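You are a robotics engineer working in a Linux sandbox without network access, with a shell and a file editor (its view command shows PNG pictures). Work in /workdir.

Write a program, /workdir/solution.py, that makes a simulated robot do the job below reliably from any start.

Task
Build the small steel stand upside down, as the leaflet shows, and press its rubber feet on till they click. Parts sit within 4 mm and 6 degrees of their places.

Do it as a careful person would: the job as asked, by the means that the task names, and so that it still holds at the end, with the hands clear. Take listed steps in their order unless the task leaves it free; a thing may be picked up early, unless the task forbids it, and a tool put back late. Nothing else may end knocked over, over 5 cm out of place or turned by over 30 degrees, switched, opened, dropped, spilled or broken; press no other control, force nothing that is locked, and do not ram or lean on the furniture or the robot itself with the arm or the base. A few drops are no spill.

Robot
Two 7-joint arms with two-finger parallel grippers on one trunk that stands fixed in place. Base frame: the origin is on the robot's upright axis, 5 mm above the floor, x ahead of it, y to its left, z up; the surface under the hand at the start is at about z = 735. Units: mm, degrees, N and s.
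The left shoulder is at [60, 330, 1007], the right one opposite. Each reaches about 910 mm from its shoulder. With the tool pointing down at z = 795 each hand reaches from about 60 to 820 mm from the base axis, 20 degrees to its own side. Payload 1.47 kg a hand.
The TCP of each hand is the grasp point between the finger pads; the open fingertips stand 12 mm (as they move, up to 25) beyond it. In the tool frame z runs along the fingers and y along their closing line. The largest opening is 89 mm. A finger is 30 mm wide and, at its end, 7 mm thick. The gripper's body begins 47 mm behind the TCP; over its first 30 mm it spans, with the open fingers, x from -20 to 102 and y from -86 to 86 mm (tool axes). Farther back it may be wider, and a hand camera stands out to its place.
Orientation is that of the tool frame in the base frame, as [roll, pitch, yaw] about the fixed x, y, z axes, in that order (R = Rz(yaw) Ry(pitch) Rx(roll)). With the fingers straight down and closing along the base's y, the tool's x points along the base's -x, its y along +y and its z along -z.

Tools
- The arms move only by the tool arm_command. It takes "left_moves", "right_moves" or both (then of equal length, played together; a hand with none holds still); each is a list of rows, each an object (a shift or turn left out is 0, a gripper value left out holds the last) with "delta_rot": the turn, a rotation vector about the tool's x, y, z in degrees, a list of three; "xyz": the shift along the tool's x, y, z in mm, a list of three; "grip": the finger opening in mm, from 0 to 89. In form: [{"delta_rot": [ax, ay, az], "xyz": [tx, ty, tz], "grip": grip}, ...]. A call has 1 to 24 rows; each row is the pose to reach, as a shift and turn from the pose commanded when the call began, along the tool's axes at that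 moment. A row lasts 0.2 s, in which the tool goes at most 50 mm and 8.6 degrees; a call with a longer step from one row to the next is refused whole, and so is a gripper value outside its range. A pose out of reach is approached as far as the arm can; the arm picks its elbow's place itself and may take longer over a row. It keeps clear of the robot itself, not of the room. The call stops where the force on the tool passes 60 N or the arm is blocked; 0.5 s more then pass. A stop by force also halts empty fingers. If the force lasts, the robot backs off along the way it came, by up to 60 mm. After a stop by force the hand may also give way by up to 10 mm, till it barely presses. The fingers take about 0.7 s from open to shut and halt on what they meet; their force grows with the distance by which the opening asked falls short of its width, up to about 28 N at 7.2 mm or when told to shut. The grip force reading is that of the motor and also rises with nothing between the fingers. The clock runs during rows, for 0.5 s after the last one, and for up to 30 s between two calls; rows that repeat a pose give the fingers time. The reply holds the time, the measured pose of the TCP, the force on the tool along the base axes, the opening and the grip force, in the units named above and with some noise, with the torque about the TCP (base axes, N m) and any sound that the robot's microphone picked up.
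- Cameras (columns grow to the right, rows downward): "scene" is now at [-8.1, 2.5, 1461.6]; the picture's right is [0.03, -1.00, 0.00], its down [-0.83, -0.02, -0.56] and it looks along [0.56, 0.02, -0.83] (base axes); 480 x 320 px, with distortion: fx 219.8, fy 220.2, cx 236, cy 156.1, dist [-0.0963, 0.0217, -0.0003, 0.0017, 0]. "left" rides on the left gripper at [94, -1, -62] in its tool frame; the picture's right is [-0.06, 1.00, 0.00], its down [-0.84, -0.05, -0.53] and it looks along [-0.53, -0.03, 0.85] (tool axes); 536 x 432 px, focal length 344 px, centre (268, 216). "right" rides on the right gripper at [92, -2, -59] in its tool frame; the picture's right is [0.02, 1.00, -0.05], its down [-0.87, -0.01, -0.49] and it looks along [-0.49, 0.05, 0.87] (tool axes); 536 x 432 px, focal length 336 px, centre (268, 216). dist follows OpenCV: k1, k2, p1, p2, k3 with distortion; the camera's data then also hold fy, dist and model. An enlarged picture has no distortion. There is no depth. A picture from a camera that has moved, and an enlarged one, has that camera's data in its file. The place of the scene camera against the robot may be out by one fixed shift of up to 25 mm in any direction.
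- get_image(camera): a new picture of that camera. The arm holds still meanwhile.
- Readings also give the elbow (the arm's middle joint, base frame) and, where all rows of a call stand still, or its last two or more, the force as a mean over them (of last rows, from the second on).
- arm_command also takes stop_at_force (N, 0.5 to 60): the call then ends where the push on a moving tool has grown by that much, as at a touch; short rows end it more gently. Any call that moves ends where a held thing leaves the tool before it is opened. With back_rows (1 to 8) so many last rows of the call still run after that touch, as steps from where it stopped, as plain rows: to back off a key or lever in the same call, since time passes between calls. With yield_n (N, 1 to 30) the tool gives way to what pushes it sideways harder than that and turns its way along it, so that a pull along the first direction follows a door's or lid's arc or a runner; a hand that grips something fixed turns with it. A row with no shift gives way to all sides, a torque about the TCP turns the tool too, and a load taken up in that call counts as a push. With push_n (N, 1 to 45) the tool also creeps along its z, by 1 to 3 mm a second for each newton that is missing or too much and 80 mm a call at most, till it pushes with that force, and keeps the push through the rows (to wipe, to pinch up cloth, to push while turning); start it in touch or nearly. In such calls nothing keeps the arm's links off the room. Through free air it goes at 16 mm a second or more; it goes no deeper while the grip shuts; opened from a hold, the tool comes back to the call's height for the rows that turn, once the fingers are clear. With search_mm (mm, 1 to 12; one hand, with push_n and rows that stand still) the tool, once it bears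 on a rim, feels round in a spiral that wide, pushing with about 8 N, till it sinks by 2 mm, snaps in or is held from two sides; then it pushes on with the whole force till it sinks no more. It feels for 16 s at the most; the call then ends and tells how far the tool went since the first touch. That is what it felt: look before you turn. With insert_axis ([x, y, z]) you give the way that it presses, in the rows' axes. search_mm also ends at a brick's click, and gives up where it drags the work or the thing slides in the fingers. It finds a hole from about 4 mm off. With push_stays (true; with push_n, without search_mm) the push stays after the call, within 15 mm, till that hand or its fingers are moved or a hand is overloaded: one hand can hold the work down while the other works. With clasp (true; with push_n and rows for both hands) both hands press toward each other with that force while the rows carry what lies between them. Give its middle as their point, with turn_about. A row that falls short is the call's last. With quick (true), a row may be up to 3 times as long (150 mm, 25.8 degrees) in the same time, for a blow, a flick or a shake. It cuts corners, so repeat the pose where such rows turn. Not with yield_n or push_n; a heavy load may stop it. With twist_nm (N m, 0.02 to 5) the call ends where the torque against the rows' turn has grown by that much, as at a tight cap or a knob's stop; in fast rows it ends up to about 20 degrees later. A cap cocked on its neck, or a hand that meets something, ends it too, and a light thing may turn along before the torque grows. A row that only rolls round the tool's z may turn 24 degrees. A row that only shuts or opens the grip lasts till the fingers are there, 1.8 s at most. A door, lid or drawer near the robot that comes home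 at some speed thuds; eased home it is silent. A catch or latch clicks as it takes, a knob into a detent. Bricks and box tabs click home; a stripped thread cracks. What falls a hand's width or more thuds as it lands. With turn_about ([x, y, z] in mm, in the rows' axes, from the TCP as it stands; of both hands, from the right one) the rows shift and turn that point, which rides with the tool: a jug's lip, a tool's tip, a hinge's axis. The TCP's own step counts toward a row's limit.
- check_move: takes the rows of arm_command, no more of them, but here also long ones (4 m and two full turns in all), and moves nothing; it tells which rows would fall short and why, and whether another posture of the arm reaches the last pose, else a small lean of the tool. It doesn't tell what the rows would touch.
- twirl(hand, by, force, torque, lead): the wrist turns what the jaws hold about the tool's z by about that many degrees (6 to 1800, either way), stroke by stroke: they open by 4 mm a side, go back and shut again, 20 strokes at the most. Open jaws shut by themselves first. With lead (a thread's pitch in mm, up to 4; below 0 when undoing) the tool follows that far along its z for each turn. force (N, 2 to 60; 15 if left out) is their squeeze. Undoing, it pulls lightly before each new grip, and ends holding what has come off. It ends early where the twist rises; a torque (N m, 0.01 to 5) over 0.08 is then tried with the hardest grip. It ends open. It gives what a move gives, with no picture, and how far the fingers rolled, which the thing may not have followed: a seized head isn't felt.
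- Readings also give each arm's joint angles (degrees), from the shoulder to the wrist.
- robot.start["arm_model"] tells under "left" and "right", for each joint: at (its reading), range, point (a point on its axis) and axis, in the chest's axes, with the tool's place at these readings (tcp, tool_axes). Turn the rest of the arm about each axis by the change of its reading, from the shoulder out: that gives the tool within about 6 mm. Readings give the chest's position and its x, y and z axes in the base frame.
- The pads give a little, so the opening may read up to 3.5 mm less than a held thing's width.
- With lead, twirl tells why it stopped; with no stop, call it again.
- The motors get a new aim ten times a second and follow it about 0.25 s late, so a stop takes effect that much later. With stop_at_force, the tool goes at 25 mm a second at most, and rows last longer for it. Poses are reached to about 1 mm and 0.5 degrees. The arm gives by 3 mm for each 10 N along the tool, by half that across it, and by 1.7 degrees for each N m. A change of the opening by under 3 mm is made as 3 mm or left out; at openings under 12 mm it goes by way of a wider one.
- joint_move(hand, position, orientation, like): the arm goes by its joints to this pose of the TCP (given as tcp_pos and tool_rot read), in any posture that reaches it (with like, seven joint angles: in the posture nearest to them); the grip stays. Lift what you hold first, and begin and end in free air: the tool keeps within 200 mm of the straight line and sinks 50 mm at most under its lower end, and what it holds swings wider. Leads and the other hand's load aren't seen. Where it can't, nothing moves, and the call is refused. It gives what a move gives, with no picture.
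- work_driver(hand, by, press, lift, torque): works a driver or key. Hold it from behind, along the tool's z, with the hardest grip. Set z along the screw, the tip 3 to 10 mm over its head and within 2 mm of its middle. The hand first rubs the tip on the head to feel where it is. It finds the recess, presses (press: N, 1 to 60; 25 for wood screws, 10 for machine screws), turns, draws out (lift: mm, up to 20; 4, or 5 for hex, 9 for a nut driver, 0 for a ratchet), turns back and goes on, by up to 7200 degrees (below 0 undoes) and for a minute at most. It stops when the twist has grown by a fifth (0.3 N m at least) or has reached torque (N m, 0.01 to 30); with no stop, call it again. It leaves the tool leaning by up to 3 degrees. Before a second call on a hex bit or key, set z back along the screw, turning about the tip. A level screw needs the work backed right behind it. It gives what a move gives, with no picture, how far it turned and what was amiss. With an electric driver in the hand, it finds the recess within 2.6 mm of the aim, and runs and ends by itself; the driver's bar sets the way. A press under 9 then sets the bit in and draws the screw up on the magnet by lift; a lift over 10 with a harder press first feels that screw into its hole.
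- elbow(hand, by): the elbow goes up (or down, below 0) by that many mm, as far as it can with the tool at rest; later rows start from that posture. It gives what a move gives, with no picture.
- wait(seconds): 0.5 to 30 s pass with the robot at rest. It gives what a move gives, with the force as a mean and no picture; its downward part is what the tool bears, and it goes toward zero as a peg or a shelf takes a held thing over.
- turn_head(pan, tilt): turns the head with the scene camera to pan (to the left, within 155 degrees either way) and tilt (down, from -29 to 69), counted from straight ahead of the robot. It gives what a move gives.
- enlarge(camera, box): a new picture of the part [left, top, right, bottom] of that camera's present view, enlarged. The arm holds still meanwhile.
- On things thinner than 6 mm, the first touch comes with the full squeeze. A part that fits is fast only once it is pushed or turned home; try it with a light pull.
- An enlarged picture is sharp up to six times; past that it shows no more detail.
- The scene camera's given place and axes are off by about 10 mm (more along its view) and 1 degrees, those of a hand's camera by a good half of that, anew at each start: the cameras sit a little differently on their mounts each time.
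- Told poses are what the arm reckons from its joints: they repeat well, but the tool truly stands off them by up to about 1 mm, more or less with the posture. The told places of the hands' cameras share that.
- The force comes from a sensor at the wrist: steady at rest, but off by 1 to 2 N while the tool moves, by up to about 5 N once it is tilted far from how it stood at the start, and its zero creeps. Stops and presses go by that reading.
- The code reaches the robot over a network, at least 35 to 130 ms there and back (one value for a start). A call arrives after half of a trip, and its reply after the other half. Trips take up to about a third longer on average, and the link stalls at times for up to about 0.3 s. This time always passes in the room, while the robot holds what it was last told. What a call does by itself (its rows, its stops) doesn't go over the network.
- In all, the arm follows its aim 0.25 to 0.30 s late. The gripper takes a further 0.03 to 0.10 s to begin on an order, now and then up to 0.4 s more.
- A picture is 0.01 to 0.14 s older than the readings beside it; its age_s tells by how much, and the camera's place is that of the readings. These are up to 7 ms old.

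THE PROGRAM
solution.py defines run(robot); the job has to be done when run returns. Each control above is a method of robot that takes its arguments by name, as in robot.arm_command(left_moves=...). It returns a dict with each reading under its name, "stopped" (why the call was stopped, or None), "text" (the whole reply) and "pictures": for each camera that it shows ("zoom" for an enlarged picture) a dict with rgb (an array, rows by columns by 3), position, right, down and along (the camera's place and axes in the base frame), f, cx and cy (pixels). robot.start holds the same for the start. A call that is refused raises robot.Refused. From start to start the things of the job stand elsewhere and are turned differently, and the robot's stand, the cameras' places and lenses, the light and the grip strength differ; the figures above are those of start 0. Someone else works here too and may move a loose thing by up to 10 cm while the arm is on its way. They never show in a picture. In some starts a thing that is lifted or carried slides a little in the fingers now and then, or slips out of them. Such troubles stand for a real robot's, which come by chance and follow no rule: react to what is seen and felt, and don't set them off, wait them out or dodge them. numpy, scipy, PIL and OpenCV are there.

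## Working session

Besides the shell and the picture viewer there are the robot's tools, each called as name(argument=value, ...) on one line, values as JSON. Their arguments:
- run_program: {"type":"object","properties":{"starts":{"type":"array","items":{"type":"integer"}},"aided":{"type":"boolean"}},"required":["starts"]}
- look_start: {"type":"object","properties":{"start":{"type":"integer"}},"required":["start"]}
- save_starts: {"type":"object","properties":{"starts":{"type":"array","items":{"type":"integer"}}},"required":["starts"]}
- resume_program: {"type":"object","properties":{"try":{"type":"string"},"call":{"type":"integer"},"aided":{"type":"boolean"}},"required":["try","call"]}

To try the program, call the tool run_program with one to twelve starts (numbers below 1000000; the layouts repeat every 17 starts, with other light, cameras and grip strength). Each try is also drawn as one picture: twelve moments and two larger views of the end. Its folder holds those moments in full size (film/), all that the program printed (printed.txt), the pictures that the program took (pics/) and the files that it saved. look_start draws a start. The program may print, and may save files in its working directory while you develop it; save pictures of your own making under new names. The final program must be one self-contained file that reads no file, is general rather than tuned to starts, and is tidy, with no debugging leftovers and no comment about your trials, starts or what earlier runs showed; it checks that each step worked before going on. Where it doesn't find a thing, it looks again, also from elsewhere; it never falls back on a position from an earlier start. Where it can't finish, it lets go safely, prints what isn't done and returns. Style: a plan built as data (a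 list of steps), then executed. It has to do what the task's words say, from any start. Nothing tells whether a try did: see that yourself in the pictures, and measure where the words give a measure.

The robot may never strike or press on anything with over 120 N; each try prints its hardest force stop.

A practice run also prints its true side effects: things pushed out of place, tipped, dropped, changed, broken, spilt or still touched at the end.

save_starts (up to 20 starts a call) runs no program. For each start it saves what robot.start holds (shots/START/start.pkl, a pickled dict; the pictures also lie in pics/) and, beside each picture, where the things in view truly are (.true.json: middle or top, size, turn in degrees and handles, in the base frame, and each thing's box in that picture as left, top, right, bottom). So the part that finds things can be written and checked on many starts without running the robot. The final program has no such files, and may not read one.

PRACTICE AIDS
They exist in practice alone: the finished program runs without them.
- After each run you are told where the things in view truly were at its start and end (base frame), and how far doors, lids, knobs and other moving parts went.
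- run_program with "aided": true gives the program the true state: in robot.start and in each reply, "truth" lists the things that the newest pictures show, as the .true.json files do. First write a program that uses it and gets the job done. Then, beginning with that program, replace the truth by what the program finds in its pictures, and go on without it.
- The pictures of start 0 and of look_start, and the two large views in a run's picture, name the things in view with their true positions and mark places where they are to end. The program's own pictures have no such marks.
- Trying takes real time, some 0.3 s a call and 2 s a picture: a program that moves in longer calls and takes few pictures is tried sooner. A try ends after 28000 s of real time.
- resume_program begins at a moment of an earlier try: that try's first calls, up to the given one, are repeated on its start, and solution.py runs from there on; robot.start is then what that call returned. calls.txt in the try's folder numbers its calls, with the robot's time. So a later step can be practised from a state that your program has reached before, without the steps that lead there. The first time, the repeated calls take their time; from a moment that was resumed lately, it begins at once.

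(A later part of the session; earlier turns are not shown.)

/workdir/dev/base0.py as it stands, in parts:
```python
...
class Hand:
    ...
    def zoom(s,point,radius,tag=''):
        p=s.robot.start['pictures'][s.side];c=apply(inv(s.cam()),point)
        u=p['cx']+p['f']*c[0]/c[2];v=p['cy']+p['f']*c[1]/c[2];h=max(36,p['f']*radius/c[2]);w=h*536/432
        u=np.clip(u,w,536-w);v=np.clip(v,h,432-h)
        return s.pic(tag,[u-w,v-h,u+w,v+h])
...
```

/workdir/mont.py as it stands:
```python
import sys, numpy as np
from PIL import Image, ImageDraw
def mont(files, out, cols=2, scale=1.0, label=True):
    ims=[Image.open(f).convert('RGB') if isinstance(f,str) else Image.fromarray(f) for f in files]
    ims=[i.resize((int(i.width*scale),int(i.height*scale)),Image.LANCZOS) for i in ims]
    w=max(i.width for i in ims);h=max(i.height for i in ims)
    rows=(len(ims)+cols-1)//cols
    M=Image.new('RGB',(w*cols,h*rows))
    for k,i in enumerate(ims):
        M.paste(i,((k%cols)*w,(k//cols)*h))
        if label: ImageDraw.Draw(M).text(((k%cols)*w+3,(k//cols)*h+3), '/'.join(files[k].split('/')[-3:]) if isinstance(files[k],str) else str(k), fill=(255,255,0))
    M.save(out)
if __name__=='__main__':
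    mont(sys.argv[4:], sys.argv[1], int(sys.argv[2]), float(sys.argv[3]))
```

View /tmp/m.png

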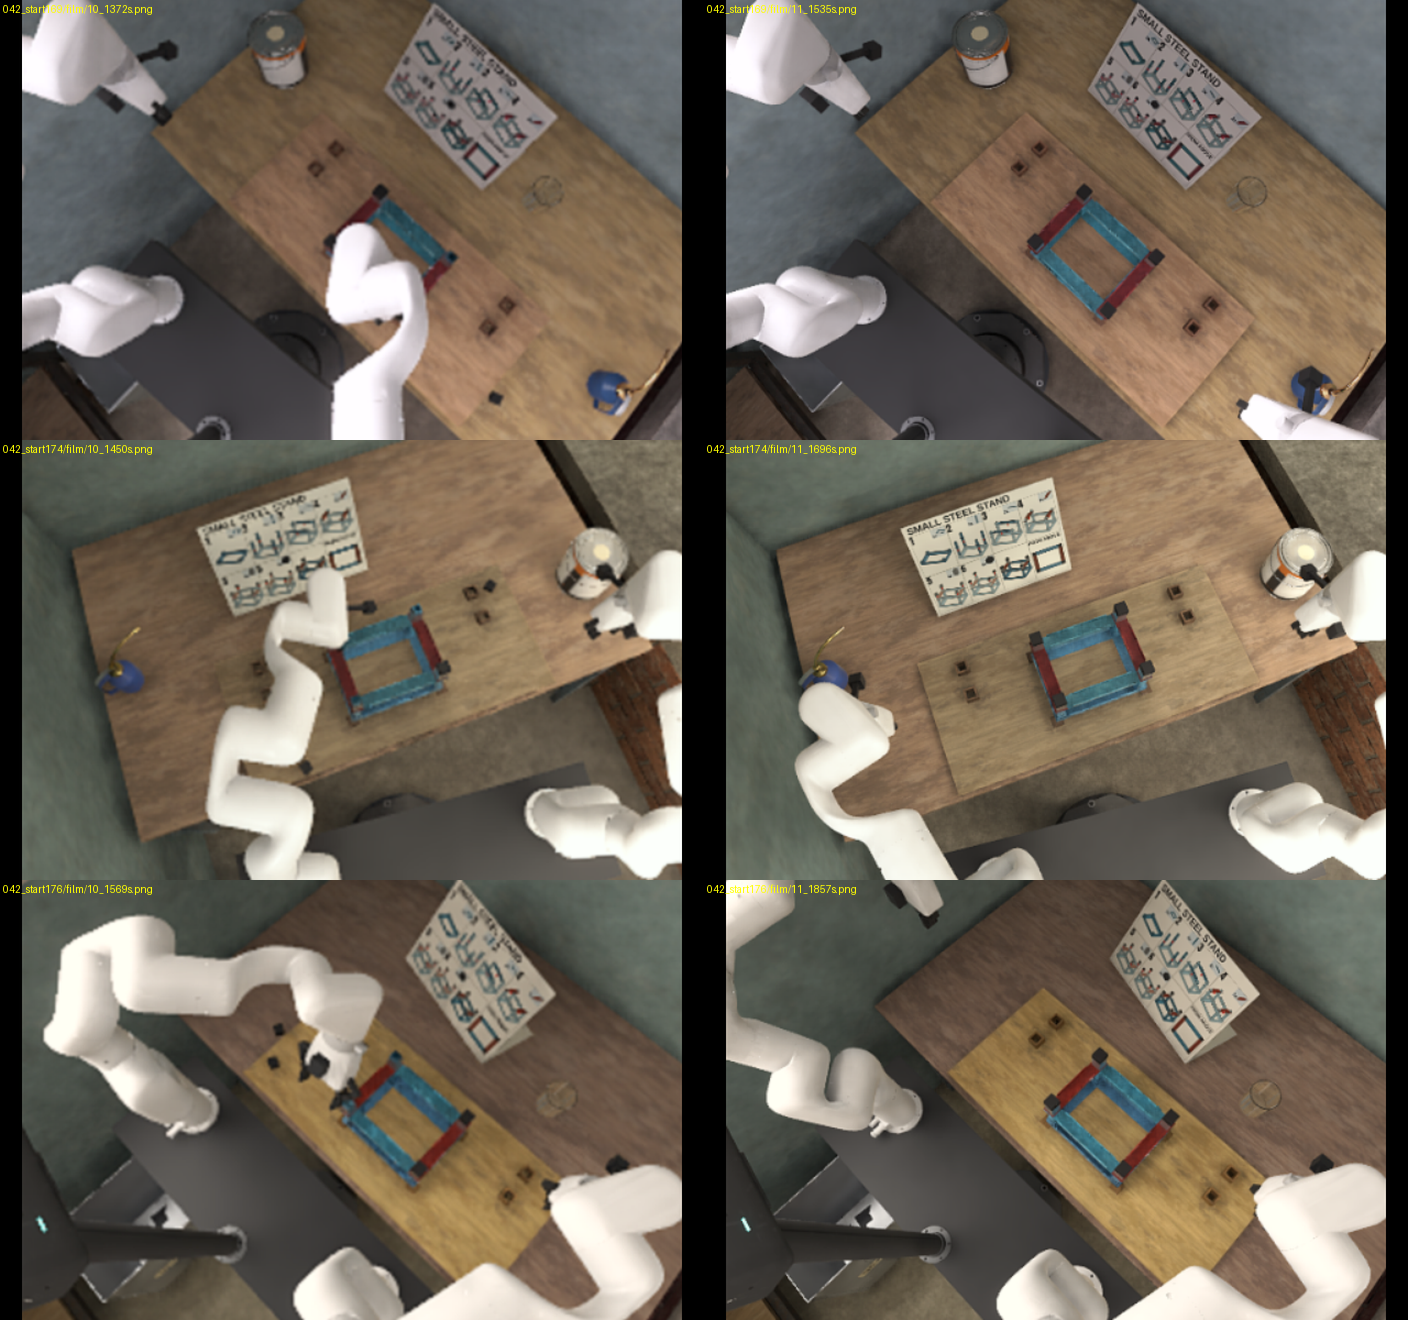

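```bash
cd /workdir; python3 - <<'E'
import glob,json,numpy as np,cv2
from PIL import Image
from mont import mont
C={169:([(597,32),(418,-169),(577,-184),(440,47)],880),174:([(434,81),(620,-124),(458,-141),(596,98)],880),176:([(487,0),(326,-218),(486,-218),(327,1)],894)}
out=[]
for s,(cs,z) in C.items():
    fs=sorted(glob.glob(f'runs/042_start{s}/pics/*zoom.png'),key=lambda f:-int(f.split('/')[-1].split('_')[0]))
    for c in cs:
        for f in fs:
            p=json.load(open(f[:-4]+'.json')); d=np.array([*c,z+12])-p['position']
            w=d@p['along']; u=p['f']*(d@p['right'])/w+p['cx']; v=p['f']*(d@p['down'])/w+p['cy']
            if 0<w<230 and 100<u<440 and 60<v<380: out.append(f); break
mont(out,'/tmp/m.png',4,0.6)
E
```

```text
(no output)
```

View /tmp/m.png

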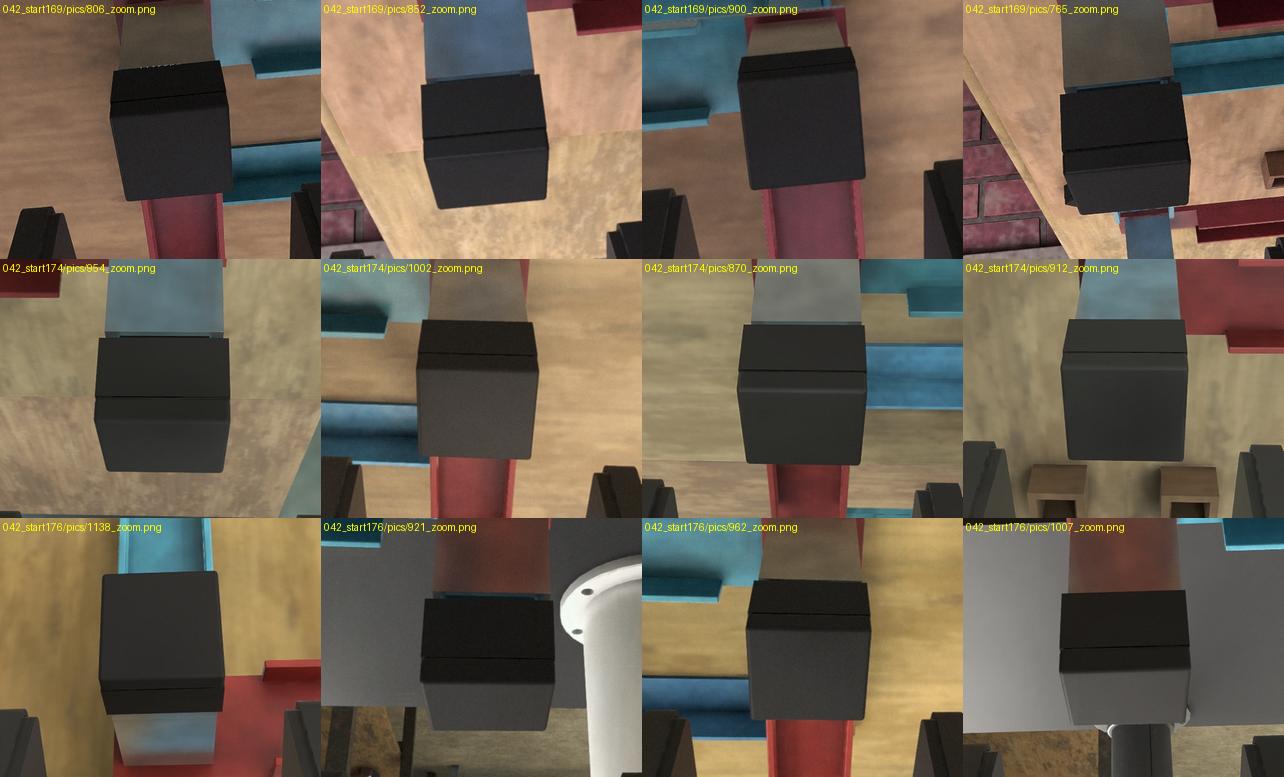

